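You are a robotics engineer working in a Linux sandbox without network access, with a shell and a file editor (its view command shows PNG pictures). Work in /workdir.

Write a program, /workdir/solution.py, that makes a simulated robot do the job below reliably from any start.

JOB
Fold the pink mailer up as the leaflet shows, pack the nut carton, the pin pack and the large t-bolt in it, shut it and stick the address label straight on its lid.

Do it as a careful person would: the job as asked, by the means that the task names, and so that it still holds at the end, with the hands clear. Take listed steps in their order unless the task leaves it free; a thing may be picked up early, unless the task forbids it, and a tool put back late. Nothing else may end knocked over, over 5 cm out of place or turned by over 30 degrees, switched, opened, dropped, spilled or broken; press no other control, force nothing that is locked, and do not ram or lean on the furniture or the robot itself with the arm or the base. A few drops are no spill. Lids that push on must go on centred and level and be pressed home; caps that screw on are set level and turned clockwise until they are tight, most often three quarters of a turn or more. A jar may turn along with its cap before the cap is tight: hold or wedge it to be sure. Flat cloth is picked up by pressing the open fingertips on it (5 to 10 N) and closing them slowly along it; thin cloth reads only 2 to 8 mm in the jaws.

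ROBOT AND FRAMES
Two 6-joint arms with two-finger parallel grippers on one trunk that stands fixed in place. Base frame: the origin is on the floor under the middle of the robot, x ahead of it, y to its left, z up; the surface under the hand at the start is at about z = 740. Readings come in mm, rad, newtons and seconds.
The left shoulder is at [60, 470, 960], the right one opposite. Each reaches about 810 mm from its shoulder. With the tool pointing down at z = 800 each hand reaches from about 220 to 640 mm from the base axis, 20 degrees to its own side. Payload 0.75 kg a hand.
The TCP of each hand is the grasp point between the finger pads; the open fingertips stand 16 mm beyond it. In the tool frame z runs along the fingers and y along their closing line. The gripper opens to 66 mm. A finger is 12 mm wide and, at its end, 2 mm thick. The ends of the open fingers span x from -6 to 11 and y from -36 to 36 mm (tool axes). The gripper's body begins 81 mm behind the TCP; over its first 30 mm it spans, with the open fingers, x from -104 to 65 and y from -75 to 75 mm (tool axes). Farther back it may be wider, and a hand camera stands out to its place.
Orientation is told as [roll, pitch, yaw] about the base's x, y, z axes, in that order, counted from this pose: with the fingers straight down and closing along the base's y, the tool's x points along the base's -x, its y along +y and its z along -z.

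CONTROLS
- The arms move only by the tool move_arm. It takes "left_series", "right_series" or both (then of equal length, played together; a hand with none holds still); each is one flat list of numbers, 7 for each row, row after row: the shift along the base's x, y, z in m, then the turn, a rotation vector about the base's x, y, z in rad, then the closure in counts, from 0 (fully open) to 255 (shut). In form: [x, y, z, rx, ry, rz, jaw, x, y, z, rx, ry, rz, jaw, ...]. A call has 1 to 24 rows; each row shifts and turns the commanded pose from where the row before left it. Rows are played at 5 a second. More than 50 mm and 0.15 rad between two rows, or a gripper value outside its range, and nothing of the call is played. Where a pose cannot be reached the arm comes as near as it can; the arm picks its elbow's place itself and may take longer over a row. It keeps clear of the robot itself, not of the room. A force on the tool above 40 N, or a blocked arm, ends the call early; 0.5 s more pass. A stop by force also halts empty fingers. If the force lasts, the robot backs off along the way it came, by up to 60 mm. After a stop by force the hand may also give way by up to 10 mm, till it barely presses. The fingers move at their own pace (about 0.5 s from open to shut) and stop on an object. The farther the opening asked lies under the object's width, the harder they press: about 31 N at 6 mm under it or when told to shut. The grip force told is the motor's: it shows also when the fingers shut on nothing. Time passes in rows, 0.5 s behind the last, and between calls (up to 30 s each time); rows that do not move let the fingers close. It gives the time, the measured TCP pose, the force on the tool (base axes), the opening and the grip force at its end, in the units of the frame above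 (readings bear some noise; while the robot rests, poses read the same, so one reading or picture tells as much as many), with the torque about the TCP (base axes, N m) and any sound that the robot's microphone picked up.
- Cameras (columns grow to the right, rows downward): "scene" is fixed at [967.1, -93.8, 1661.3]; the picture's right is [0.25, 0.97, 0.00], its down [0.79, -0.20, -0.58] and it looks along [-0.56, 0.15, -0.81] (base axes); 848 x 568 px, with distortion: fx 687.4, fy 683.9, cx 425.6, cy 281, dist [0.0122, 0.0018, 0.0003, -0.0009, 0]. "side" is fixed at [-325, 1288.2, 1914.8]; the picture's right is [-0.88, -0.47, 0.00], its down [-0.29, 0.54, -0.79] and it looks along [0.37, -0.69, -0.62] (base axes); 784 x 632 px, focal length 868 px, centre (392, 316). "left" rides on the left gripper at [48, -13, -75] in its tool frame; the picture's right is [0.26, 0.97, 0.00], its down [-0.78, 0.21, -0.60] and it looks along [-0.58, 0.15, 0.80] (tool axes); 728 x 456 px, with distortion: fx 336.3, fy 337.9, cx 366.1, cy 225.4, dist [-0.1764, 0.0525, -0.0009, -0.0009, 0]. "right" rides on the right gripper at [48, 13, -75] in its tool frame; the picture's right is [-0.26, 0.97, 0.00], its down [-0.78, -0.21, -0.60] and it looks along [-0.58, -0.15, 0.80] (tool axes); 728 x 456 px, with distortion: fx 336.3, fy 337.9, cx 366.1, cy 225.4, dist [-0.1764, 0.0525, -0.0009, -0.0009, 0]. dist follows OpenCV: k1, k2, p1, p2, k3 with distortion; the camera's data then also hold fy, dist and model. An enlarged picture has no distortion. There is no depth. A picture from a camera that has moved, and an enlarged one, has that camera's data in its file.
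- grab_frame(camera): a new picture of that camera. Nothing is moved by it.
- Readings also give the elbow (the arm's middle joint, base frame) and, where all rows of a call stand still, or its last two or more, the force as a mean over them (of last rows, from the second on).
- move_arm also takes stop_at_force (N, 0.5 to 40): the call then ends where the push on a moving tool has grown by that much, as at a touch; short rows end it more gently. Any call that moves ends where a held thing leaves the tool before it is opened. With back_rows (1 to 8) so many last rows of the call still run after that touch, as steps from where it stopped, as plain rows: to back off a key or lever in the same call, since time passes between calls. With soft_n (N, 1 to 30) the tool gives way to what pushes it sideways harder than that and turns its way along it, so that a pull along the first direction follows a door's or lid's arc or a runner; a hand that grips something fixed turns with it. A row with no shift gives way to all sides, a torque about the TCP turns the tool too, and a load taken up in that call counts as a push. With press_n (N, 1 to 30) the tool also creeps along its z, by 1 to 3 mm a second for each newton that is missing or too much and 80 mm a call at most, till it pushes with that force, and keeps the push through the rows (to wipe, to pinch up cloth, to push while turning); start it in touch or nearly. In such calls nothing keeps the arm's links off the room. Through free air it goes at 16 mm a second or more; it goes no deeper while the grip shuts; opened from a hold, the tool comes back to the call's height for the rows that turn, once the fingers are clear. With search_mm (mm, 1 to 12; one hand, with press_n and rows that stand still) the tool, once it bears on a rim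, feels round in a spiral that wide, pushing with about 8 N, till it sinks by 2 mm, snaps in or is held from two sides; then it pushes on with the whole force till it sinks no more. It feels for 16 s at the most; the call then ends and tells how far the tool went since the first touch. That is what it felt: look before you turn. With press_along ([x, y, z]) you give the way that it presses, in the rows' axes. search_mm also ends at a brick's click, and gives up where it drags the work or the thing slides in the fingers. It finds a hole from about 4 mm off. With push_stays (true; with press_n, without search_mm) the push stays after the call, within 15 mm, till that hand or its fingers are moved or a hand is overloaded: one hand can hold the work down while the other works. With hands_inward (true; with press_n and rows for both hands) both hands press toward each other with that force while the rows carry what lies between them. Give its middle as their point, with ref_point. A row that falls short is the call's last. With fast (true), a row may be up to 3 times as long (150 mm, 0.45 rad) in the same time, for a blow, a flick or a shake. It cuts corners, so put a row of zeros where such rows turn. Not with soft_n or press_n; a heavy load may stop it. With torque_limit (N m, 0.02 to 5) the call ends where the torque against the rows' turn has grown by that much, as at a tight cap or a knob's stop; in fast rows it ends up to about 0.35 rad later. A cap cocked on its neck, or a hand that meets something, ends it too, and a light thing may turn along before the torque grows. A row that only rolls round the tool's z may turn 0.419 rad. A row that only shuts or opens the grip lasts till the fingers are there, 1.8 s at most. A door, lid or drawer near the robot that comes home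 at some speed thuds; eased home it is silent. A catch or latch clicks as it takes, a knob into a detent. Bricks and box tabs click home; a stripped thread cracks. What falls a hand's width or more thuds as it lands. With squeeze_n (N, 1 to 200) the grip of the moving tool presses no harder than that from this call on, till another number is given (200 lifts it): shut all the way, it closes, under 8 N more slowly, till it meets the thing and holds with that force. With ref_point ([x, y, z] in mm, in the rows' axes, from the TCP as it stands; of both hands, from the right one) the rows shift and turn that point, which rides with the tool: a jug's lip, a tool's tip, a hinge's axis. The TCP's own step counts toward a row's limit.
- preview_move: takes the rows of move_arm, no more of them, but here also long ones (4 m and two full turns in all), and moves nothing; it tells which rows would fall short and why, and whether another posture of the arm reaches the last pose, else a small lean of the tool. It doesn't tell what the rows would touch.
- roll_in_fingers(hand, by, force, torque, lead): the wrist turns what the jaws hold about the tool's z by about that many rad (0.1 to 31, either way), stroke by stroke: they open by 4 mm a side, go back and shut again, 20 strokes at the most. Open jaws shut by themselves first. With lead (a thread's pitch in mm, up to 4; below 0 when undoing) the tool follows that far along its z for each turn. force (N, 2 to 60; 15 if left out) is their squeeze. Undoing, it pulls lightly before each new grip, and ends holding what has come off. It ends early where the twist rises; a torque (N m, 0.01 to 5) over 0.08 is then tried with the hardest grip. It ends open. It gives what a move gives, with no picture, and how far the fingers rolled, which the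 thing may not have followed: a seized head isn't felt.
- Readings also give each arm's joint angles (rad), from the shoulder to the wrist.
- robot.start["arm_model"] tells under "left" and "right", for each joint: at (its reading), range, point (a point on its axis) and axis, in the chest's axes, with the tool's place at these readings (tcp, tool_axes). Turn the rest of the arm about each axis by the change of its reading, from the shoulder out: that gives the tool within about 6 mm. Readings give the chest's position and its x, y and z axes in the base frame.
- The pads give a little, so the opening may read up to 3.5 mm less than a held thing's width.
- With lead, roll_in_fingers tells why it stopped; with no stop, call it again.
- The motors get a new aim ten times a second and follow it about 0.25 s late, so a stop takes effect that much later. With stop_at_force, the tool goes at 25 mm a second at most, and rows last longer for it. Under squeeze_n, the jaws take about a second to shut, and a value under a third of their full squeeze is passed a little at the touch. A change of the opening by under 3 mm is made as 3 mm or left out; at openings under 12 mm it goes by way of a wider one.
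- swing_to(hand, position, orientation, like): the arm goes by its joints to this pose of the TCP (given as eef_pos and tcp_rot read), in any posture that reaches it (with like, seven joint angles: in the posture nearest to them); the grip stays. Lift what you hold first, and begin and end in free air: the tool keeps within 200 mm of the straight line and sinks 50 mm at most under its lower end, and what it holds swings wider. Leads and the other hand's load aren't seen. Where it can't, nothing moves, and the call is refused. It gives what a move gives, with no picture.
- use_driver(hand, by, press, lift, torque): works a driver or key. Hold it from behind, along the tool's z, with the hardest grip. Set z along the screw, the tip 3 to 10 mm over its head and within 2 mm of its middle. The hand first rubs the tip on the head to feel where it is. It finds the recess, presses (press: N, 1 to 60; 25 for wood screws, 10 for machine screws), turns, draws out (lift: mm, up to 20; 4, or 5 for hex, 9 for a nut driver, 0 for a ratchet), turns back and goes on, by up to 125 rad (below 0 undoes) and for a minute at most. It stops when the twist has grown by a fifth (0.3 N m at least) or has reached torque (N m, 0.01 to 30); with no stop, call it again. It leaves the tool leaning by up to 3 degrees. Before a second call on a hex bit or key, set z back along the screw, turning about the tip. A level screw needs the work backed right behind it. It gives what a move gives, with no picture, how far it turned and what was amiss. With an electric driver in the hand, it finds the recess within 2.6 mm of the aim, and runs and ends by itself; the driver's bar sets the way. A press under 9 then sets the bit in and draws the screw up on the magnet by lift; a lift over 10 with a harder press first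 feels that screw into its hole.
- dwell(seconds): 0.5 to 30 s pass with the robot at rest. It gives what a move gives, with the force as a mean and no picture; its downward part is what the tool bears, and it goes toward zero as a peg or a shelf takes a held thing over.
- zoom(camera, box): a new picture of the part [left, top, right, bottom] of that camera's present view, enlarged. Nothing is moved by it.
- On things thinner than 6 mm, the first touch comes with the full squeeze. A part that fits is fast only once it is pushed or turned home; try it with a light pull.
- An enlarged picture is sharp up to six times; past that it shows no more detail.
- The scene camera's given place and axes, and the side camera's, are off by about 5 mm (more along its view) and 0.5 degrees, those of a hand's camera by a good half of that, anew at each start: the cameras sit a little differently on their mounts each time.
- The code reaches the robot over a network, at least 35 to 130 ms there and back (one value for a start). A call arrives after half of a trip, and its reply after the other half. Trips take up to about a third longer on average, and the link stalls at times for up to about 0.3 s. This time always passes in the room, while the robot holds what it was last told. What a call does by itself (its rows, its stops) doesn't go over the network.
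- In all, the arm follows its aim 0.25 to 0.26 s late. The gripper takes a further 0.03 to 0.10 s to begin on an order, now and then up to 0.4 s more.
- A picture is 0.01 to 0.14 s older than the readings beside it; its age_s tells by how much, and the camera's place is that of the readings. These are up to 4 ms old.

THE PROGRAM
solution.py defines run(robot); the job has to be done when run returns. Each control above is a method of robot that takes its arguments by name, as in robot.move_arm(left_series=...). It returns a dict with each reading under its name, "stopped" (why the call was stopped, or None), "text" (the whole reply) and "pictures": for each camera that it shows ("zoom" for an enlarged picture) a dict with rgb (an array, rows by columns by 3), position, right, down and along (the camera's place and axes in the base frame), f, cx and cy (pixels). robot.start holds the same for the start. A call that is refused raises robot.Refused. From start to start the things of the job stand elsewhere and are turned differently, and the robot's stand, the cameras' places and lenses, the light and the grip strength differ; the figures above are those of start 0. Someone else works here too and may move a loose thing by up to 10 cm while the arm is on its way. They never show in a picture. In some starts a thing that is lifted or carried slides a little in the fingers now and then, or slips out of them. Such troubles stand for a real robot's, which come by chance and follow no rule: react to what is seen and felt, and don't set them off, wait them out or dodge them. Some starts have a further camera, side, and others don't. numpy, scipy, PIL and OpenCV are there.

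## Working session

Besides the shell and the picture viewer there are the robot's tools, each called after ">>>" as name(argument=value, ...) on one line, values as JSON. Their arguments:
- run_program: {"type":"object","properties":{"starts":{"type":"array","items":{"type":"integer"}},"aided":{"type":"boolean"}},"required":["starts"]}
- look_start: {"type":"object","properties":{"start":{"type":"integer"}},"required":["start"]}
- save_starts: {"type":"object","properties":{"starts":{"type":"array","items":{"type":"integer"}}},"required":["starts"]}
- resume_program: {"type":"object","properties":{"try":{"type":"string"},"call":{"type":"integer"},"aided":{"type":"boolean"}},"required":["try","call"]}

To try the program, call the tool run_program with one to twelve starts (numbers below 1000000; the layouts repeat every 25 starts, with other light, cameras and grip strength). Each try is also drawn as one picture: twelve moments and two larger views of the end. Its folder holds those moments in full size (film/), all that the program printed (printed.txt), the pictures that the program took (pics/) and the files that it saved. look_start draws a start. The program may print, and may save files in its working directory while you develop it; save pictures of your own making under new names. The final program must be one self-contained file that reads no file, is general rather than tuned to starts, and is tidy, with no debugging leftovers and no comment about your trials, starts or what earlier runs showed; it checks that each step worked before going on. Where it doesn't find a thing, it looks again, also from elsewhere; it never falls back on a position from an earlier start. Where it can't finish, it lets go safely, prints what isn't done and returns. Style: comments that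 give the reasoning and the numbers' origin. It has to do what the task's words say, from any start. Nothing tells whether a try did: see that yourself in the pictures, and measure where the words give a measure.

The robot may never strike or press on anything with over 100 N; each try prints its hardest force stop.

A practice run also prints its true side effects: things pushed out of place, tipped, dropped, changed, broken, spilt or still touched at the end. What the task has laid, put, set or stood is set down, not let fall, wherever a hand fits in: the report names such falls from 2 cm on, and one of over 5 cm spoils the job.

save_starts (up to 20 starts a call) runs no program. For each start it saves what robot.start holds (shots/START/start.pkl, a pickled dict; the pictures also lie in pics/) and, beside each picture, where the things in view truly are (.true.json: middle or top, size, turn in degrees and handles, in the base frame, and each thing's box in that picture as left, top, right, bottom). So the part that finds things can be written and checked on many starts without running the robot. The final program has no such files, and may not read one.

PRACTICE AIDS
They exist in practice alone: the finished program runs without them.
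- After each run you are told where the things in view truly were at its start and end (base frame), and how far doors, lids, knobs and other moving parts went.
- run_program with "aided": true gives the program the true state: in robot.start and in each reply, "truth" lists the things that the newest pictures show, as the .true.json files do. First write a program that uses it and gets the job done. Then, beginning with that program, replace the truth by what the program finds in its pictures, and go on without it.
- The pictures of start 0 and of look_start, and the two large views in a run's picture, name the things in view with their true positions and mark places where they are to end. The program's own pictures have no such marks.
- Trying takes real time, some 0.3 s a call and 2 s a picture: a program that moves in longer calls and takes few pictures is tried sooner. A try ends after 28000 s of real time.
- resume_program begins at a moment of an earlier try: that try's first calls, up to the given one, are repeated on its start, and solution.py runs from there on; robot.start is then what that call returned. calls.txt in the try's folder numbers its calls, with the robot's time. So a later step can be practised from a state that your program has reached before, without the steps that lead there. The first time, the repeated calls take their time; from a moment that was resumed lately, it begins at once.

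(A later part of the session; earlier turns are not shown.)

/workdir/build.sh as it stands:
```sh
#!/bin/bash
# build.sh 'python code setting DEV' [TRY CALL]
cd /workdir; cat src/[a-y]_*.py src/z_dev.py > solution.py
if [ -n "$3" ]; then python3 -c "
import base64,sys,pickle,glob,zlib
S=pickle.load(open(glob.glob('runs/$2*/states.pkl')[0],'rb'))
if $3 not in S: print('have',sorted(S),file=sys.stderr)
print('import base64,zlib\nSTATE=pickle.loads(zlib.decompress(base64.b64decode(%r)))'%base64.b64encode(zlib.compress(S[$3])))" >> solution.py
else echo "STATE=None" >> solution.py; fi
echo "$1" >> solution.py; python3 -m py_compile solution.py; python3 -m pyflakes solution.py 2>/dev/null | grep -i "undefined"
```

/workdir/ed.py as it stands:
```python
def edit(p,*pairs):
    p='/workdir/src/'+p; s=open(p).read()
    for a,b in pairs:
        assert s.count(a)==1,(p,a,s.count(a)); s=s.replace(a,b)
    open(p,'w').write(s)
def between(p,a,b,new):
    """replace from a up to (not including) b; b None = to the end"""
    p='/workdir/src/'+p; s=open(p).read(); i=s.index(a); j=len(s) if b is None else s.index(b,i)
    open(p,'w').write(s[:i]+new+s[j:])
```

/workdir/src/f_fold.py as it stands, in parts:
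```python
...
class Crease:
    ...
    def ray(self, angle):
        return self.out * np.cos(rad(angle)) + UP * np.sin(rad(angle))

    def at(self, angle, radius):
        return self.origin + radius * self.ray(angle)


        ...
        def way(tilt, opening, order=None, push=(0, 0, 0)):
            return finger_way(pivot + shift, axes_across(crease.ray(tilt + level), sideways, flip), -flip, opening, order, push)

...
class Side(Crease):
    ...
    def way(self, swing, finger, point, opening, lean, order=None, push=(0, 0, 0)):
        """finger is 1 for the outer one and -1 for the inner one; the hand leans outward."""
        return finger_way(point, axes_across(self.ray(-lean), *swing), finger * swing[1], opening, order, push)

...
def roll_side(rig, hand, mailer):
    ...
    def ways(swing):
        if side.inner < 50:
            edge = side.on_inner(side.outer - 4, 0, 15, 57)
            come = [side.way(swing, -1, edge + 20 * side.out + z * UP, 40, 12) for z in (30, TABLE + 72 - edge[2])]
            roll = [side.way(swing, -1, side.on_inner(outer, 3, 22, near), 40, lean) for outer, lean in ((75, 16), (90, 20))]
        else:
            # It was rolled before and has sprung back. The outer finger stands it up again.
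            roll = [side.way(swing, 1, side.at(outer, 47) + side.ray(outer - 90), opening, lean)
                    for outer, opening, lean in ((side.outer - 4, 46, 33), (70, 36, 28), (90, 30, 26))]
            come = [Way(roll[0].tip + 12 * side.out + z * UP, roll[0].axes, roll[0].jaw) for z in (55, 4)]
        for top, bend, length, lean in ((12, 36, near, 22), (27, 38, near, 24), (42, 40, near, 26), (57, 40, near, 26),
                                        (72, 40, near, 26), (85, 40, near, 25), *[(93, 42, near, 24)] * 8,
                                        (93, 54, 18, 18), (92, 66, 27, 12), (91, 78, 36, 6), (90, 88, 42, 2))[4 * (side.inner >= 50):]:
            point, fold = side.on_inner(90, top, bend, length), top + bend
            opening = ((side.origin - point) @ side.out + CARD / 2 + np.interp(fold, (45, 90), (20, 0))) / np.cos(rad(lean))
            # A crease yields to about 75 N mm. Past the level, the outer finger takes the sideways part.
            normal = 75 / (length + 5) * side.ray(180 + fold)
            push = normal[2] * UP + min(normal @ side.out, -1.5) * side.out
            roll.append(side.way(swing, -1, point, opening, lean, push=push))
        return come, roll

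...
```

```bash
cd /workdir; python3 - <<'E'
from ed import *
edit('f_fold.py',("""side.way(swing, 1, side.at(outer, 47) + side.ray(outer - 90), opening, lean)
                    for outer, opening, lean in ((side.outer - 4, 46, 33), (70, 36, 28), (90, 30, 26))]""",
"""side.way(swing, 1, side.at(outer, 51) + side.ray(outer - 90), opening, lean)
                    for outer, opening, lean in ((side.outer - 4, 46, 25), (70, 36, 25), (90, 30, 25))]"""))
E
python3 t7.py | grep -v "^    [lrf]"; for f in runs/055_start*/printed.txt; do tail -n 1 $f; done
./build.sh "DEV.update(snap=('roll_side','snap_tabs','right_front','carry','fold_on_lid','lower_lid','shut_lid','stick_label'),cams=('scene',),mm=100,keep=False)"
```

```text
055_start1 [395.3 -56.6 740. ] 0.54759652245045
   the right hand does not reach [ 384. -158.  789.]
055_start0 [389.6  20.2 740. ] -0.5413223486394523
  cost 6.419427972219012
055_start2 [353.9 -20.1 740. ] -4.669626146515238
  cost 3.339697519691449
end: call 404 t 759 cpu 105 retries [] last form the box
end: call 435 t 810 cpu 85 retries [('lift the front', 2), ('lift the left back ear', 2)] last form the box
end: call 449 t 958 cpu 133 retries [('lift the left back ear', 4)] last form the box
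end: call 456 t 878 cpu 98 retries [] last form the box
```

>>> run_program(starts=[0,1,2,4,5,6], aided=true)

```text
start 0: the program ran to its end; ended at 723 s after 393 calls; force stops 0; side effects: none; picture: runs/057_start0/film.png
truly, at the start (base frame, mm): pink mailer middle [361.0, 2.0, 741.0], turned -93.0 degrees; nut carton middle [427.0, 401.0, 760.0], turned 60.0 degrees; pink mailer inside top [365.0, 2.0, 742.0], turned -93.0 degrees; pin pack middle [395.0, 338.0, 761.0], turned 60.0 degrees; large t-bolt middle [462.0, 461.0, 760.0], turned 60.0 degrees; address label middle [299.0, -318.0, 815.0], turned -76.0 degrees; pink mailer front wall middle [279.0, 7.0, 741.0], turned to 0.0 degrees (shut 90.0, open 0.0); pink mailer right outer wall middle [355.0, -112.0, 741.0], turned to -0.0 degrees (shut 90.0, open 0.0); pink mailer back wall middle [444.0, -2.0, 741.0], turned to -0.0 degrees (shut 90.0, open 0.0); pink mailer right front ear middle [275.0, -100.0, 741.0], turned to -0.0 degrees (shut 90.0, open 0.0); pink mailer right wall top middle [353.0, -144.0, 741.0], turned to 0.0 degrees (shut 90.0, open 0.0); pink mailer right back ear middle [436.0, -108.0, 741.0], turned to 0.0 degrees (shut 90.0, open 0.0); pink mailer right inner wall middle [352.0, -174.0, 741.0], turned to 0.0 degrees (shut 90.0, open 0.0); pink mailer left outer wall middle [367.0, 117.0, 741.0], turned to -0.0 degrees (shut 90.0, open 0.0); pink mailer left front ear middle [286.0, 113.0, 741.0], turned to -0.0 degrees (shut 90.0, open 0.0); pink mailer left back ear middle [447.0, 105.0, 741.0], turned to 0.0 degrees (shut 90.0, open 0.0)
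truly, at the end (base frame, mm): pink mailer middle [408.0, -27.0, 741.0], turned -73.0 degrees; nut carton middle [427.0, 401.0, 760.0], turned 60.0 degrees; pink mailer inside top [411.0, -26.0, 742.0], turned -73.0 degrees; pin pack middle [395.0, 338.0, 761.0], turned 60.0 degrees; large t-bolt middle [462.0, 461.0, 760.0], turned 60.0 degrees; address label middle [299.0, -320.0, 815.0], turned -75.0 degrees; label feeder middle [340.0, -309.0, 777.0], turned -75.0 degrees; pink mailer right front ear middle [381.0, -146.0, 768.0], turned to -12.3 degrees (shut 90.0, open 0.0); pink mailer left inner wall middle [357.0, 141.0, 751.0], turned to 19.0 degrees (shut 90.0, open 0.0); pink mailer right inner wall middle [458.0, -195.0, 750.0], turned to 18.5 degrees (shut 90.0, open 0.0); pink mailer right wall top middle [449.0, -167.0, 741.0], turned to 0.1 degrees (shut 90.0, open 0.0); pink mailer right outer wall middle [440.0, -137.0, 741.0], turned to -0.0 degrees (shut 90.0, open 0.0); pink mailer left wall top middle [366.0, 113.0, 741.0], turned to 1.0 degrees (shut 90.0, open 0.0); pink mailer front wall middle [355.0, -43.0, 770.0], turned to 87.7 degrees (shut 90.0, open 0.0); pink mailer left front ear middle [320.0, 58.0, 768.0], turned to -12.3 degrees (shut 90.0, open 0.0); pink mailer left outer wall middle [375.0, 83.0, 741.0], turned to 0.0 degrees (shut 90.0, open 0.0)
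truly, parts that move: pink mailer front wall turns from 90 (shut) to 0 (open) degrees: 0 at the start, 0 to 149.5 on the way, 87.7 at the end; pink mailer right outer wall turns from 90 (shut) to 0 (open) degrees: -0 at the start, -0.1 to 0.1 on the way, -0 at the end; pink mailer back wall turns from 90 (shut) to 0 (open) degrees: -0 at the start, -0.2 to -0 on the way, -0 at the end; pink mailer right front ear turns from 90 (shut) to 0 (open) degrees: -0 at the start, -27.7 to -0 on the way, -12.3 at the end; pink mailer right wall top turns from 90 (shut) to 0 (open) degrees: 0 at the start, -0.1 to 1.5 on the way, 0.1 at the end; pink mailer right back ear turns from 90 (shut) to 0 (open) degrees: 0 at the start, 0 to 0.1 on the way, 0.1 at the end; pink mailer right inner wall turns from 90 (shut) to 0 (open) degrees: 0 at the start, 0 to 44.7 on the way, 18.5 at the end; pink mailer left outer wall turns from 90 (shut) to 0 (open) degrees: -0 at the start, -0.1 to -0 on the way, 0 at the end
[95] lift the right inner: the right inner does not lie where it should
[126] lift the right inner: the fingers miss the edge of the right inner
[158] lift the right inner: the fingers miss the edge of the right inner
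[353] lift the left back ear: the fingers miss the edge of the left back ear
[387] lift the left back ear: the fingers miss the edge of the left back ear
[393] Giving up: could not lift the left back ear. Not done: fold the left back ear, lift the right back ear, fold the right back ear, raise the back, fold the left front ear, fold the right front ear, form the box, pack the nut carton, pack the pin pack, pack the large t-bolt, fold the flap, fold the left wing, fold the right wing, lower the lid, shut the lid, stick the label on, press the label down
end: call 393 t 723 cpu 91 retries [('lift the right inner', 4), ('lift the front', 2), ('lift the left back ear', 6)] last lift the left back ear

start 1: the program ran to its end; ended at 637 s after 359 calls; force stops 0; side effects: none; picture: runs/057_start1/film.png
truly, at the start (base frame, mm): pink mailer middle [387.0, -165.0, 741.0], turned -108.0 degrees; nut carton middle [470.0, 222.0, 760.0], turned -10.0 degrees; pink mailer inside top [391.0, -166.0, 742.0], turned -108.0 degrees; pin pack middle [400.0, 230.0, 761.0], turned -10.0 degrees; large t-bolt middle [538.0, 210.0, 760.0], turned -10.0 degrees; address label middle [389.0, -475.0, 815.0], turned -61.0 degrees; pink mailer front wall middle [309.0, -140.0, 741.0], turned to 0.0 degrees (shut 90.0, open 0.0); pink mailer right front ear middle [277.0, -242.0, 741.0], turned to -0.0 degrees (shut 90.0, open 0.0); pink mailer right outer wall middle [352.0, -274.0, 741.0], turned to -0.0 degrees (shut 90.0, open 0.0); pink mailer left front ear middle [343.0, -38.0, 741.0], turned to -0.0 degrees (shut 90.0, open 0.0); pink mailer right wall top middle [342.0, -304.0, 741.0], turned to 0.0 degrees (shut 90.0, open 0.0); pink mailer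 left outer wall middle [422.0, -55.0, 741.0], turned to -0.0 degrees (shut 90.0, open 0.0); pink mailer back wall middle [465.0, -190.0, 741.0], turned to -0.0 degrees (shut 90.0, open 0.0); pink mailer right inner wall middle [333.0, -333.0, 741.0], turned to 0.0 degrees (shut 90.0, open 0.0); pink mailer right back ear middle [431.0, -291.0, 741.0], turned to 0.0 degrees (shut 90.0, open 0.0); pink mailer left wall top middle [432.0, -26.0, 741.0], turned to 0.0 degrees (shut 90.0, open 0.0)
truly, at the end (base frame, mm): pink mailer middle [378.0, -49.0, 741.0], turned -91.0 degrees; nut carton middle [470.0, 222.0, 760.0], turned -10.0 degrees; pink mailer inside top [382.0, -49.0, 742.0], turned -91.0 degrees; pin pack middle [400.0, 230.0, 761.0], turned -10.0 degrees; large t-bolt middle [538.0, 210.0, 760.0], turned -10.0 degrees; address label middle [389.0, -475.0, 815.0], turned -61.0 degrees; pink mailer right inner wall middle [376.0, -225.0, 750.0], turned to 18.8 degrees (shut 90.0, open 0.0); pink mailer left inner wall middle [380.0, 126.0, 751.0], turned to 18.5 degrees (shut 90.0, open 0.0); pink mailer right front ear middle [318.0, -155.0, 768.0], turned to -11.0 degrees (shut 90.0, open 0.0); pink mailer left front ear middle [320.0, 58.0, 768.0], turned to -11.0 degrees (shut 90.0, open 0.0); pink mailer right wall top middle [376.0, -196.0, 741.0], turned to 0.3 degrees (shut 90.0, open 0.0); pink mailer left wall top middle [380.0, 97.0, 741.0], turned to 0.8 degrees (shut 90.0, open 0.0); pink mailer right outer wall middle [377.0, -164.0, 741.0], turned to -0.0 degrees (shut 90.0, open 0.0); sample board middle [470.0, 222.0, 749.0], turned -10.0 degrees; pink mailer left outer wall middle [380.0, 66.0, 741.0], turned to 0.0 degrees (shut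 90.0, open 0.0); label feeder middle [426.0, -454.0, 777.0], turned -61.0 degrees
truly, parts that move: pink mailer front wall turns from 90 (shut) to 0 (open) degrees: 0 at the start, 0 to 148.6 on the way, 87.6 at the end; pink mailer right front ear turns from 90 (shut) to 0 (open) degrees: -0 at the start, -26.1 to -0 on the way, -11 at the end; pink mailer right outer wall turns from 90 (shut) to 0 (open) degrees: -0 at the start, -0.1 to -0 on the way, -0 at the end; pink mailer left front ear turns from 90 (shut) to 0 (open) degrees: -0 at the start, -26.1 to -0 on the way, -11 at the end; pink mailer right wall top turns from 90 (shut) to 0 (open) degrees: 0 at the start, 0 to 1.6 on the way, 0.3 at the end; pink mailer left outer wall turns from 90 (shut) to 0 (open) degrees: -0 at the start, -0.1 to 0.1 on the way, 0 at the end; pink mailer back wall turns from 90 (shut) to 0 (open) degrees: -0 at the start, -0 to -0 on the way, -0 at the end; pink mailer right inner wall turns from 90 (shut) to 0 (open) degrees: 0 at the start, 0 to 44.6 on the way, 18.8 at the end
[196] lift the left back ear: the fingers miss the edge of the left back ear
[229] lift the left back ear: the fingers miss the edge of the left back ear
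[265] lift the left back ear: the fingers miss the edge of the left back ear
[298] lift the left back ear: the fingers miss the edge of the left back ear
[353] lift the left back ear: the fingers miss the edge of the left back ear
[359] Giving up: could not lift the left back ear. Not done: lift the left back ear, fold the left back ear, lift the right back ear, fold the right back ear, raise the back, fold the left front ear, fold the right front ear, form the box, pack the nut carton, pack the pin pack, pack the large t-bolt, fold the flap, fold the left wing, fold the right wing, lower the lid, shut the lid, stick the label on, press the label down
end: call 359 t 637 cpu 65 retries [('lift the left back ear', 6)] last lift the left back ear

start 2: the program ran to its end; ended at 563 s after 321 calls; force stops 0; side effects: none; picture: runs/057_start2/film.png
truly, at the start (base frame, mm): pink mailer middle [322.0, -67.0, 741.0], turned -96.0 degrees; nut carton middle [432.0, 294.0, 760.0], turned -106.0 degrees; pink mailer inside top [326.0, -68.0, 742.0], turned -96.0 degrees; pin pack middle [447.0, 362.0, 761.0], turned -106.0 degrees; large t-bolt middle [414.0, 226.0, 760.0], turned -106.0 degrees; address label middle [340.0, -422.0, 815.0], turned -71.0 degrees; pink mailer front wall middle [240.0, -59.0, 741.0], turned to 0.0 degrees (shut 90.0, open 0.0); pink mailer right front ear middle [231.0, -166.0, 741.0], turned to -0.0 degrees (shut 90.0, open 0.0); pink mailer right outer wall middle [311.0, -182.0, 741.0], turned to -0.0 degrees (shut 90.0, open 0.0); pink mailer left front ear middle [252.0, 47.0, 741.0], turned to -0.0 degrees (shut 90.0, open 0.0); pink mailer left inner wall middle [339.0, 109.0, 741.0], turned to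 0.0 degrees (shut 90.0, open 0.0); pink mailer left wall top middle [336.0, 78.0, 741.0], turned to 0.0 degrees (shut 90.0, open 0.0); pink mailer right wall top middle [307.0, -213.0, 741.0], turned to 0.0 degrees (shut 90.0, open 0.0); pink mailer left outer wall middle [333.0, 47.0, 741.0], turned to -0.0 degrees (shut 90.0, open 0.0); pink mailer back wall middle [404.0, -75.0, 741.0], turned to -0.0 degrees (shut 90.0, open 0.0); pink mailer right inner wall middle [304.0, -244.0, 741.0], turned to 0.0 degrees (shut 90.0, open 0.0)
truly, at the end (base frame, mm): pink mailer middle [361.0, -48.0, 741.0], turned -104.0 degrees; nut carton middle [432.0, 294.0, 760.0], turned -106.0 degrees; pink mailer inside top [365.0, -48.0, 742.0], turned -104.0 degrees; pin pack middle [447.0, 362.0, 761.0], turned -106.0 degrees; large t-bolt middle [414.0, 226.0, 760.0], turned -106.0 degrees; address label middle [340.0, -422.0, 815.0], turned -71.0 degrees; pink mailer right inner wall middle [319.0, -218.0, 751.0], turned to 19.3 degrees (shut 90.0, open 0.0); pink mailer right wall top middle [326.0, -190.0, 741.0], turned to 1.1 degrees (shut 90.0, open 0.0); label feeder middle [380.0, -408.0, 777.0], turned -71.0 degrees; pink mailer right front ear middle [278.0, -137.0, 768.0], turned to -11.2 degrees (shut 90.0, open 0.0); pink mailer right outer wall middle [334.0, -159.0, 741.0], turned to -0.0 degrees (shut 90.0, open 0.0); pink mailer left front ear middle [329.0, 70.0, 768.0], turned to -11.2 degrees (shut 90.0, open 0.0); pink mailer left inner wall middle [403.0, 123.0, 750.0], turned to 17.9 degrees (shut 90.0, open 0.0); pink mailer right back ear middle [414.0, -171.0, 741.0], turned to 0.0 degrees (shut 90.0, open 0.0); sample board middle [432.0, 294.0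, 749.0], turned -106.0 degrees; pink mailer left wall top middle [396.0, 95.0, 741.0], turned to 0.1 degrees (shut 90.0, open 0.0)
truly, parts that move: pink mailer front wall turns from 90 (shut) to 0 (open) degrees: 0 at the start, 0 to 148.6 on the way, 87.4 at the end; pink mailer right front ear turns from 90 (shut) to 0 (open) degrees: -0 at the start, -26.1 to -0 on the way, -11.2 at the end; pink mailer right outer wall turns from 90 (shut) to 0 (open) degrees: -0 at the start, -0.1 to -0 on the way, -0 at the end; pink mailer left front ear turns from 90 (shut) to 0 (open) degrees: -0 at the start, -26.1 to -0 on the way, -11.2 at the end; pink mailer left inner wall turns from 90 (shut) to 0 (open) degrees: 0 at the start, 0 to 43.9 on the way, 17.9 at the end; pink mailer left wall top turns from 90 (shut) to 0 (open) degrees: 0 at the start, 0 to 2.3 on the way, 0.1 at the end; pink mailer right wall top turns from 90 (shut) to 0 (open) degrees: 0 at the start, 0 to 3.7 on the way, 1.1 at the end; pink mailer left outer wall turns from 90 (shut) to 0 (open) degrees: -0 at the start, -0.1 to 0.1 on the way, 0.1 at the end
[183] lift the left back ear: the fingers miss the edge of the left back ear
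[219] lift the left back ear: the fingers miss the edge of the left back ear
[280] lift the left back ear: the fingers miss the edge of the left back ear
[315] lift the left back ear: the fingers miss the edge of the left back ear
[321] Giving up: could not lift the left back ear. Not done: fold the left back ear, lift the right back ear, fold the right back ear, raise the back, fold the left front ear, fold the right front ear, form the box, pack the nut carton, pack the pin pack, pack the large t-bolt, fold the flap, fold the left wing, fold the right wing, lower the lid, shut the lid, stick the label on, press the label down
end: call 321 t 563 cpu 61 retries [('lift the left back ear', 6)] last lift the left back ear

start 4: the program ran to its end; ended at 888 s after 422 calls; force stops 1, the hardest at 40 N; side effects: none; picture: runs/057_start4/film.png
truly, at the start (base frame, mm): pink mailer middle [317.0, -29.0, 741.0], turned -112.0 degrees; nut carton middle [356.0, 415.0, 760.0], turned 89.0 degrees; pink mailer inside top [321.0, -31.0, 742.0], turned -112.0 degrees; pin pack middle [359.0, 345.0, 761.0], turned 89.0 degrees; large t-bolt middle [357.0, 485.0, 760.0], turned 89.0 degrees; address label middle [339.0, -353.0, 815.0], turned -98.0 degrees; pink mailer back wall middle [393.0, -60.0, 741.0], turned to -0.0 degrees (shut 90.0, open 0.0); pink mailer left outer wall middle [360.0, 77.0, 741.0], turned to -0.0 degrees (shut 90.0, open 0.0); pink mailer left back ear middle [432.0, 39.0, 741.0], turned to 0.0 degrees (shut 90.0, open 0.0); pink mailer front wall middle [241.0, 2.0, 741.0], turned to 0.0 degrees (shut 90.0, open 0.0); sample board middle [356.0, 415.0, 749.0], turned 89.0 degrees; pink mailer left wall top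 middle [372.0, 106.0, 741.0], turned to 0.0 degrees (shut 90.0, open 0.0); pink mailer left front ear middle [282.0, 100.0, 741.0], turned to -0.0 degrees (shut 90.0, open 0.0); pink mailer right outer wall middle [274.0, -136.0, 741.0], turned to -0.0 degrees (shut 90.0, open 0.0); pink mailer right back ear middle [351.0, -159.0, 741.0], turned to 0.0 degrees (shut 90.0, open 0.0); pink mailer lid middle [469.0, -91.0, 741.0], turned to -0.0 degrees (shut 90.0, open 0.0)
truly, at the end (base frame, mm): pink mailer middle [379.0, -21.0, 770.0], turned -92.0 degrees; nut carton middle [356.0, 415.0, 760.0], turned 89.0 degrees; pink mailer inside top [383.0, -21.0, 769.0], turned -92.0 degrees; pin pack middle [359.0, 345.0, 761.0], turned 89.0 degrees; large t-bolt middle [357.0, 485.0, 760.0], turned 89.0 degrees; address label middle [339.0, -353.0, 815.0], turned -98.0 degrees; pink mailer right inner wall middle [380.0, -196.0, 779.0], turned to 20.2 degrees (shut 90.0, open 0.0); pink mailer left inner wall middle [424.0, 86.0, 833.0], turned to 16.4 degrees (shut 90.0, open 0.0); pink mailer left wall top middle [409.0, 100.0, 809.0], turned to 51.0 degrees (shut 90.0, open 0.0); pink mailer right front ear middle [366.0, -103.0, 811.0], turned to 93.7 degrees (shut 90.0, open 0.0); pink mailer right wall top middle [375.0, -168.0, 771.0], turned to 0.9 degrees (shut 90.0, open 0.0); label feeder middle [381.0, -359.0, 777.0], turned -98.0 degrees; pink mailer left front ear middle [371.0, 61.0, 811.0], turned to 94.5 degrees (shut 90.0, open 0.0); pink mailer right outer wall middle [376.0, -136.0, 770.0], turned to 0.7 degrees (shut 90.0, open 0.0); pink mailer left outer wall middle [395.0, 83.0, 789.0], turned to 50.3 degrees (shut 90.0, open 0.0); pink mailer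 right back ear middle [446.0, -106.0, 767.0], turned to 92.3 degrees (shut 90.0, open 0.0)
truly, parts that move: pink mailer back wall turns from 90 (shut) to 0 (open) degrees: -0 at the start, -0 to 86.1 on the way, 39.6 at the end; pink mailer left outer wall turns from 90 (shut) to 0 (open) degrees: -0 at the start, -0 to 91 on the way, 50.3 at the end; pink mailer left back ear turns from 90 (shut) to 0 (open) degrees: 0 at the start, 0 to 172 on the way, 94.9 at the end; pink mailer front wall turns from 90 (shut) to 0 (open) degrees: 0 at the start, 0 to 151.9 on the way, 86.7 at the end; pink mailer left wall top turns from 90 (shut) to 0 (open) degrees: 0 at the start, 0 to 89.8 on the way, 51 at the end; pink mailer left front ear turns from 90 (shut) to 0 (open) degrees: -0 at the start, -35.4 to 172 on the way, 94.5 at the end; pink mailer right outer wall turns from 90 (shut) to 0 (open) degrees: -0 at the start, -0.1 to 0.7 on the way, 0.7 at the end; pink mailer right back ear turns from 90 (shut) to 0 (open) degrees: 0 at the start, 0 to 172 on the way, 92.3 at the end
[403] form the box: a move was stopped: stopped in row 7 (left hand): the force on the tool passed its limit at 40 N (the readings are from after the stop); the commanded pose is now the measured one
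[422] Giving up: the mailer does not look as it should. Not done: form the box, pack the nut carton, pack the pin pack, pack the large t-bolt, fold the flap, fold the left wing, fold the right wing, lower the lid, shut the lid, stick the label on, press the label down
end: call 422 t 884 cpu 92 retries [] last form the box

start 5: the program ran to its end; ended at 1602 s after 821 calls; force stops 0; side effects: none; picture: runs/057_start5/film.png
truly, at the start (base frame, mm): pink mailer middle [291.0, -154.0, 741.0], turned -88.0 degrees; nut carton middle [361.0, 239.0, 760.0], turned -180.0 degrees; pink mailer inside top [295.0, -154.0, 742.0], turned -88.0 degrees; pin pack middle [431.0, 243.0, 761.0], turned -180.0 degrees; large t-bolt middle [291.0, 238.0, 760.0], turned -180.0 degrees; address label middle [335.0, -541.0, 815.0], turned -82.0 degrees; pink mailer back wall middle [374.0, -150.0, 741.0], turned to -0.0 degrees (shut 90.0, open 0.0); pink mailer left inner wall middle [283.0, 23.0, 741.0], turned to 0.0 degrees (shut 90.0, open 0.0); pink mailer left wall top middle [285.0, -8.0, 741.0], turned to 0.0 degrees (shut 90.0, open 0.0); pink mailer right back ear middle [377.0, -257.0, 741.0], turned to 0.0 degrees (shut 90.0, open 0.0); pink mailer right outer wall middle [296.0, -269.0, 741.0], turned to -0.0 degrees (shut 90.0, open 0.0); pink mailer front wall middle [209.0, -157.0, 741.0], turned to 0.0 degrees (shut 90.0, open 0.0); pink mailer left back ear middle [367.0, -43.0, 741.0], turned to 0.0 degrees (shut 90.0, open 0.0); pink mailer left outer wall middle [286.0, -39.0, 741.0], turned to -0.0 degrees (shut 90.0, open 0.0); pink mailer lid middle [455.0, -147.0, 741.0], turned to 0.0 degrees (shut 90.0, open 0.0);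 pink mailer right wall top middle [297.0, -300.0, 741.0], turned to 0.0 degrees (shut 90.0, open 0.0)
truly, at the end (base frame, mm): pink mailer middle [371.0, -53.0, 741.0], turned -103.0 degrees; nut carton middle [373.0, -49.0, 750.0], turned 77.0 degrees; pink mailer inside top [375.0, -54.0, 742.0], turned -103.0 degrees; pin pack middle [367.0, -89.0, 751.0], turned 78.0 degrees; large t-bolt middle [385.0, -14.0, 750.0], turned 76.0 degrees; address label middle [335.0, -541.0, 815.0], turned -82.0 degrees; pink mailer right lid wing middle [402.0, -162.0, 853.0], turned to 0.1 degrees (shut 90.0, open 0.0); pink mailer right wall top middle [352.0, -135.0, 799.0], turned to 90.0 degrees (shut 90.0, open 0.0); pink mailer tuck flap middle [425.0, -65.0, 929.0], turned to 0.0 degrees (shut 90.0, open 0.0); pink mailer left lid wing middle [447.0, 31.0, 853.0], turned to -0.9 degrees (shut 90.0, open 0.0); sample board middle [364.0, 239.0, 749.0], turned -179.0 degrees; pink mailer right outer wall middle [351.0, -137.0, 770.0], turned to 89.6 degrees (shut 90.0, open 0.0); pink mailer right back ear middle [381.0, -141.0, 769.0], turned to 89.5 degrees (shut 90.0, open 0.0); pink mailer left wall top middle [390.0, 29.0, 799.0], turned to 89.5 degrees (shut 90.0, open 0.0); pink mailer right inner wall middle [352.0, -132.0, 770.0], turned to 90.5 degrees (shut 90.0, open 0.0); pink mailer lid middle [424.0, -65.0, 851.0], turned to 0.1 degrees (shut 90.0, open 0.0)
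truly, parts that move: pink mailer back wall turns from 90 (shut) to 0 (open) degrees: -0 at the start, -0 to 91.6 on the way, 89.3 at the end; pink mailer left inner wall turns from 90 (shut) to 0 (open) degrees: 0 at the start, -0.1 to 104.3 on the way, 90.6 at the end; pink mailer left wall top turns from 90 (shut) to 0 (open) degrees: 0 at the start, -4.1 to 91.1 on the way, 89.5 at the end; pink mailer right back ear turns from 90 (shut) to 0 (open) degrees: 0 at the start, 0 to 172 on the way, 89.5 at the end; pink mailer right outer wall turns from 90 (shut) to 0 (open) degrees: -0 at the start, -0.4 to 90.5 on the way, 89.6 at the end; pink mailer front wall turns from 90 (shut) to 0 (open) degrees: 0 at the start, 0 to 151 on the way, 89.1 at the end; pink mailer left back ear turns from 90 (shut) to 0 (open) degrees: 0 at the start, 0 to 172 on the way, 89.5 at the end; pink mailer left outer wall turns from 90 (shut) to 0 (open) degrees: -0 at the start, -0.2 to 90.4 on the way, 89.6 at the end
[524] form the box: the back wall does not stay up
[821] Giving up: the mailer does not look as it should. Not done: fold the flap, fold the left wing, fold the right wing, lower the lid, shut the lid, stick the label on, press the label down
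end: call 821 t 1601 cpu 165 retries [('lift the front', 2), ('form the box', 2)] last pack the large t-bolt

start 6: the program ran to its end; ended at 198 s after 99 calls; force stops 0; side effects: none; picture: runs/057_start6/film.png
truly, at the start (base frame, mm): pink mailer middle [299.0, -116.0, 741.0], turned -93.0 degrees; nut carton middle [310.0, 271.0, 760.0], turned 4.0 degrees; pink mailer inside top [303.0, -117.0, 742.0], turned -93.0 degrees; pin pack middle [241.0, 263.0, 761.0], turned 4.0 degrees; large t-bolt middle [380.0, 276.0, 760.0], turned 4.0 degrees; address label middle [338.0, -461.0, 815.0], turned -51.0 degrees; pink mailer back wall middle [381.0, -121.0, 741.0], turned to -0.0 degrees (shut 90.0, open 0.0); pink mailer lid middle [463.0, -126.0, 741.0], turned to -0.0 degrees (shut 90.0, open 0.0); pink mailer right back ear middle [373.0, -228.0, 741.0], turned to 0.0 degrees (shut 90.0, open 0.0); pink mailer right lid wing middle [458.0, -225.0, 741.0], turned to 0.0 degrees (shut 90.0, open 0.0); pink mailer left inner wall middle [309.0, 60.0, 741.0], turned to 0.0 degrees (shut 90.0, open 0.0); pink mailer left wall top middle [308.0, 30.0, 741.0], turned to 0.0 degrees (shut 90.0, open 0.0); pink mailer right outer wall middle [292.0, -231.0, 741.0], turned to -0.0 degrees (shut 90.0, open 0.0); pink mailer left back ear middle [386.0, -14.0, 741.0], turned to 0.0 degrees (shut 90.0, open 0.0); pink mailer left lid wing middle [470.0, -27.0, 741.0], turned to 0.0 degrees (shut 90.0, open 0.0); pink mailer left outer wall middle [306.0, -2.0, 741.0], turned to -0.0 degrees (shut 90.0, open 0.0)
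truly, at the end (base frame, mm): pink mailer middle [295.0, -118.0, 741.0], turned -92.0 degrees; nut carton middle [310.0, 271.0, 760.0], turned 4.0 degrees; pink mailer inside top [299.0, -119.0, 742.0], turned -92.0 degrees; pin pack middle [241.0, 263.0, 761.0], turned 4.0 degrees; large t-bolt middle [380.0, 276.0, 760.0], turned 4.0 degrees; address label middle [338.0, -461.0, 815.0], turned -51.0 degrees; label feeder middle [372.0, -433.0, 777.0], turned -51.0 degrees; pink mailer right inner wall middle [288.0, -294.0, 750.0], turned to 17.3 degrees (shut 90.0, open 0.0); pink mailer left inner wall middle [301.0, 57.0, 750.0], turned to 17.8 degrees (shut 90.0, open 0.0); pink mailer right wall top middle [289.0, -265.0, 742.0], turned to 0.2 degrees (shut 90.0, open 0.0); pink mailer left wall top middle [300.0, 28.0, 741.0], turned to 0.5 degrees (shut 90.0, open 0.0); pink mailer right outer wall middle [290.0, -233.0, 741.0], turned to 0.6 degrees (shut 90.0, open 0.0); pink mailer left outer wall middle [299.0, -4.0, 741.0], turned to 0.1 degrees (shut 90.0, open 0.0); sample board middle [310.0, 271.0, 749.0], turned 4.0 degrees; pink mailer left front ear middle [218.0, -9.0, 742.0], turned to 1.0 degrees (shut 90.0, open 0.0); pink mailer right back ear middle [371.0, -228.0, 741.0], turned to -0.0 degrees (shut 90.0, open 0.0)
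truly, parts that move: pink mailer back wall turns from 90 (shut) to 0 (open) degrees: -0 at the start, -0 to 0.2 on the way, 0 at the end; pink mailer lid turns from 90 (shut) to 0 (open) degrees: -0 at the start, -0 to -0 on the way, 0 at the end; pink mailer right back ear turns from 90 (shut) to 0 (open) degrees: 0 at the start, 0 to 0.1 on the way, -0 at the end; pink mailer right lid wing turns from 90 (shut) to 0 (open) degrees: 0 at the start, 0 to 0.2 on the way, 0.2 at the end; pink mailer left inner wall turns from 90 (shut) to 0 (open) degrees: 0 at the start, 0 to 44.1 on the way, 17.8 at the end; pink mailer left wall top turns from 90 (shut) to 0 (open) degrees: 0 at the start, 0 to 4.1 on the way, 0.5 at the end; pink mailer right outer wall turns from 90 (shut) to 0 (open) degrees: -0 at the start, -0.2 to 0.6 on the way, 0.6 at the end; pink mailer left back ear turns from 90 (shut) to 0 (open) degrees: 0 at the start, -0.1 to 0 on the way, -0.1 at the end
[89] lift the front: the hands cannot get at the front
[91] lift the front: the hands cannot get at the front
[93] lift the front: the hands cannot get at the front
[95] lift the front: the hands cannot get at the front
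[97] lift the front: the hands cannot get at the front
[99] Giving up: could not lift the front. Not done: lift the front, fold the front, lift the left back ear, fold the left back ear, lift the right back ear, fold the right back ear, raise the back, fold the left front ear, fold the right front ear, form the box, pack the nut carton, pack the pin pack, pack the large t-bolt, fold the flap, fold the left wing, fold the right wing, lower the lid, shut the lid, stick the label on, press the label down
end: call 99 t 164 cpu 49 retries [('lift the front', 6)] last lift the front
```

```bash
cd /workdir; cat runs/057_start1/log.txt | cut -c1-170 | head -90
```

```text
calibrated [3. 4. 3. 2. 2. 3. 2. 2. 3. 2. 3. 3. 2. 3.] [ 388.6 -167.5  740. ] -18.4
  38 located board [473.8 217.8 740. ] 259 ([470.0, 222.0, 749.0], -100.0, 0)
  46 located label [ 387.4 -475.9  740. ] 28 ([389.0, -475.0, 815.0], 29.0, 0)
  52   87s seen (389.7 -166.6 -18.5) true (387 -165 -18) t0 sh [0.89, 0.95]
  PLACE [380. -50.] 0
     plan mailer l ([-25.0, 120.0, 0.55, 0.45, 5.5], 0.7) ([5.0, -115.0, 0.15, 0.9, 3.93], 0.2)
  71  141s seen (386.6 -111.3 -10.2) true (384 -107 -9) t0 sh [0.91, 0.93]
     plan mailer l ([5.0, 115.0, 0.35, 0.0, 3.93], 0.1) ([5.0, -115.0, 0.15, 0.9, 3.93], 0.2)
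  90  172s seen (382.1 -50.1 -0.3) true (379 -47 0) t0 sh [0.92, 0.92]
  90 == lift the left inner 1
     plan left inner l ([0.0, 0.6, -1.0], 2.5)
       felt 2.0
       felt 1.2
 112  212s seen (381.5 -49.8 -0.6) true (379 -47 0) t0 li=18/18 sh [0.91, 0.92]
 112 == lift the right inner 1
     plan right inner r ([0.0, -0.0, -1.0], 0.0)
       felt 0.0
       felt -0.1
 132  247s seen (380.9 -49.7 -0.5) true (379 -47 0) t0 ri=18/18 sh [0.91, 0.93]
 132 == lift the front 1
     plan front r ([40.0, -0.0, 1.0], 0.2)
       felt -1.3
       felt -0.1
 150  278s seen (379.4 -49.0 -0.3) true (376 -46 0) t0 front=11/? sh [0.91, 0.91]
 150 == fold the front 1
     plan front l ([-70.0, -0.2, -1.0], 0.5) ([22.0, -50.0, 0.75, 0.9, 3.14], 0.7)
 168  340s seen (379.0 -49.5 -1.1) true (376 -47 -1) t0 front=88/? lfe=-9/-11 rfe=-11/-11 sh [0.92, 0.94]
 168 == lift the left back ear 1
     plan left back ear l ([0.0, 0.8, 1.0], 3.5)
       felt -0.8
       felt -1.3
   ! call 180 stopped in row 3 (left hand): the held thing left the tool; the commanded pose is now the measured one
   ! call 186 stopped in row 5 (left hand): the held thing left the tool; the commanded pose is now the measured one
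   ! call 187 stopped in row 1 (left hand): the held thing left the tool; the commanded pose is now the measured one
>> lift the left back ear: the fingers miss the edge of the left back ear
 202  392s seen (378.3 -53.2 -2.1) true (375 -51 -2) t0 lbe=2/? sh [0.92, 0.94]
 202 == lift the left back ear 2
     plan left back ear l ([0.0, 0.8, 1.0], 3.7)
       felt -0.3
       felt -0.5
   ! call 216 stopped in row 3 (left hand): the held thing left the tool; the commanded pose is now the measured one
>> lift the left back ear: the fingers miss the edge of the left back ear
 235  442s seen (376.1 -56.2 -3.0) true (374 -54 -2) t0 lbe=0/? sh [0.92, 0.95]
 235 == lift the left back ear 3
     plan left back ear l ([0.0, 0.8, 1.0], 3.8)
       felt -0.5
       felt -1.3
   ! call 248 stopped in row 5 (left hand): the held thing left the tool; the commanded pose is now the measured one
   ! call 256 stopped in row 5 (left hand): the held thing left the tool; the commanded pose is now the measured one
>> lift the left back ear: the fingers miss the edge of the left back ear
 271  496s seen (376.1 -68.9 -1.6) true (374 -67 -1) t0 lbe=1/? sh [0.91, 0.95]
 271 == lift the left back ear 4
     plan left back ear l ([0.0, 0.8, 1.0], 5.4)
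       felt -0.1
       felt -1.0
   ! call 282 stopped in row 5 (left hand): the held thing left the tool; the commanded pose is now the measured one
>> lift the left back ear: the fingers miss the edge of the left back ear
 304  546s seen (375.2 -73.6 -2.1) true (373 -71 -2) t0 lbe=2/? sh [0.9, 0.95]
  PLACE [380. -50.] 0
     plan mailer l ([5.0, 115.0, 0.15, 0.0, 4.71], 0.0) ([5.0, -115.0, 0.15, 0.0, 4.71], 0.0)
 323  584s seen (381.8 -48.4 -0.6) true (380 -47 0) t0 sh [0.93, 0.94]
 323 == lift the left back ear 5
     plan left back ear l ([0.0, 0.8, 1.0], 3.6)
       felt -1.2
       felt -1.5
   ! call 336 stopped in row 3 (left hand): the held thing left the tool; the commanded pose is now the measured one
   ! call 344 stopped in row 2 (left hand): the held thing left the tool; the commanded pose is now the measured one
   ! call 352 stopped in row 1 (left hand): the held thing left the tool; the commanded pose is now the measured one
>> lift the left back ear: the fingers miss the edge of the left back ear
 359  637s seen (381.3 -51.3 -1.3) true (378 -49 -1) t0 lbe=1/? sh [0.91, 0.94]
>> Giving up: could not lift the left back ear. Not done: lift the left back ear, fold the left back ear, lift the right back ear, fold the right back ear, raise the back
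```

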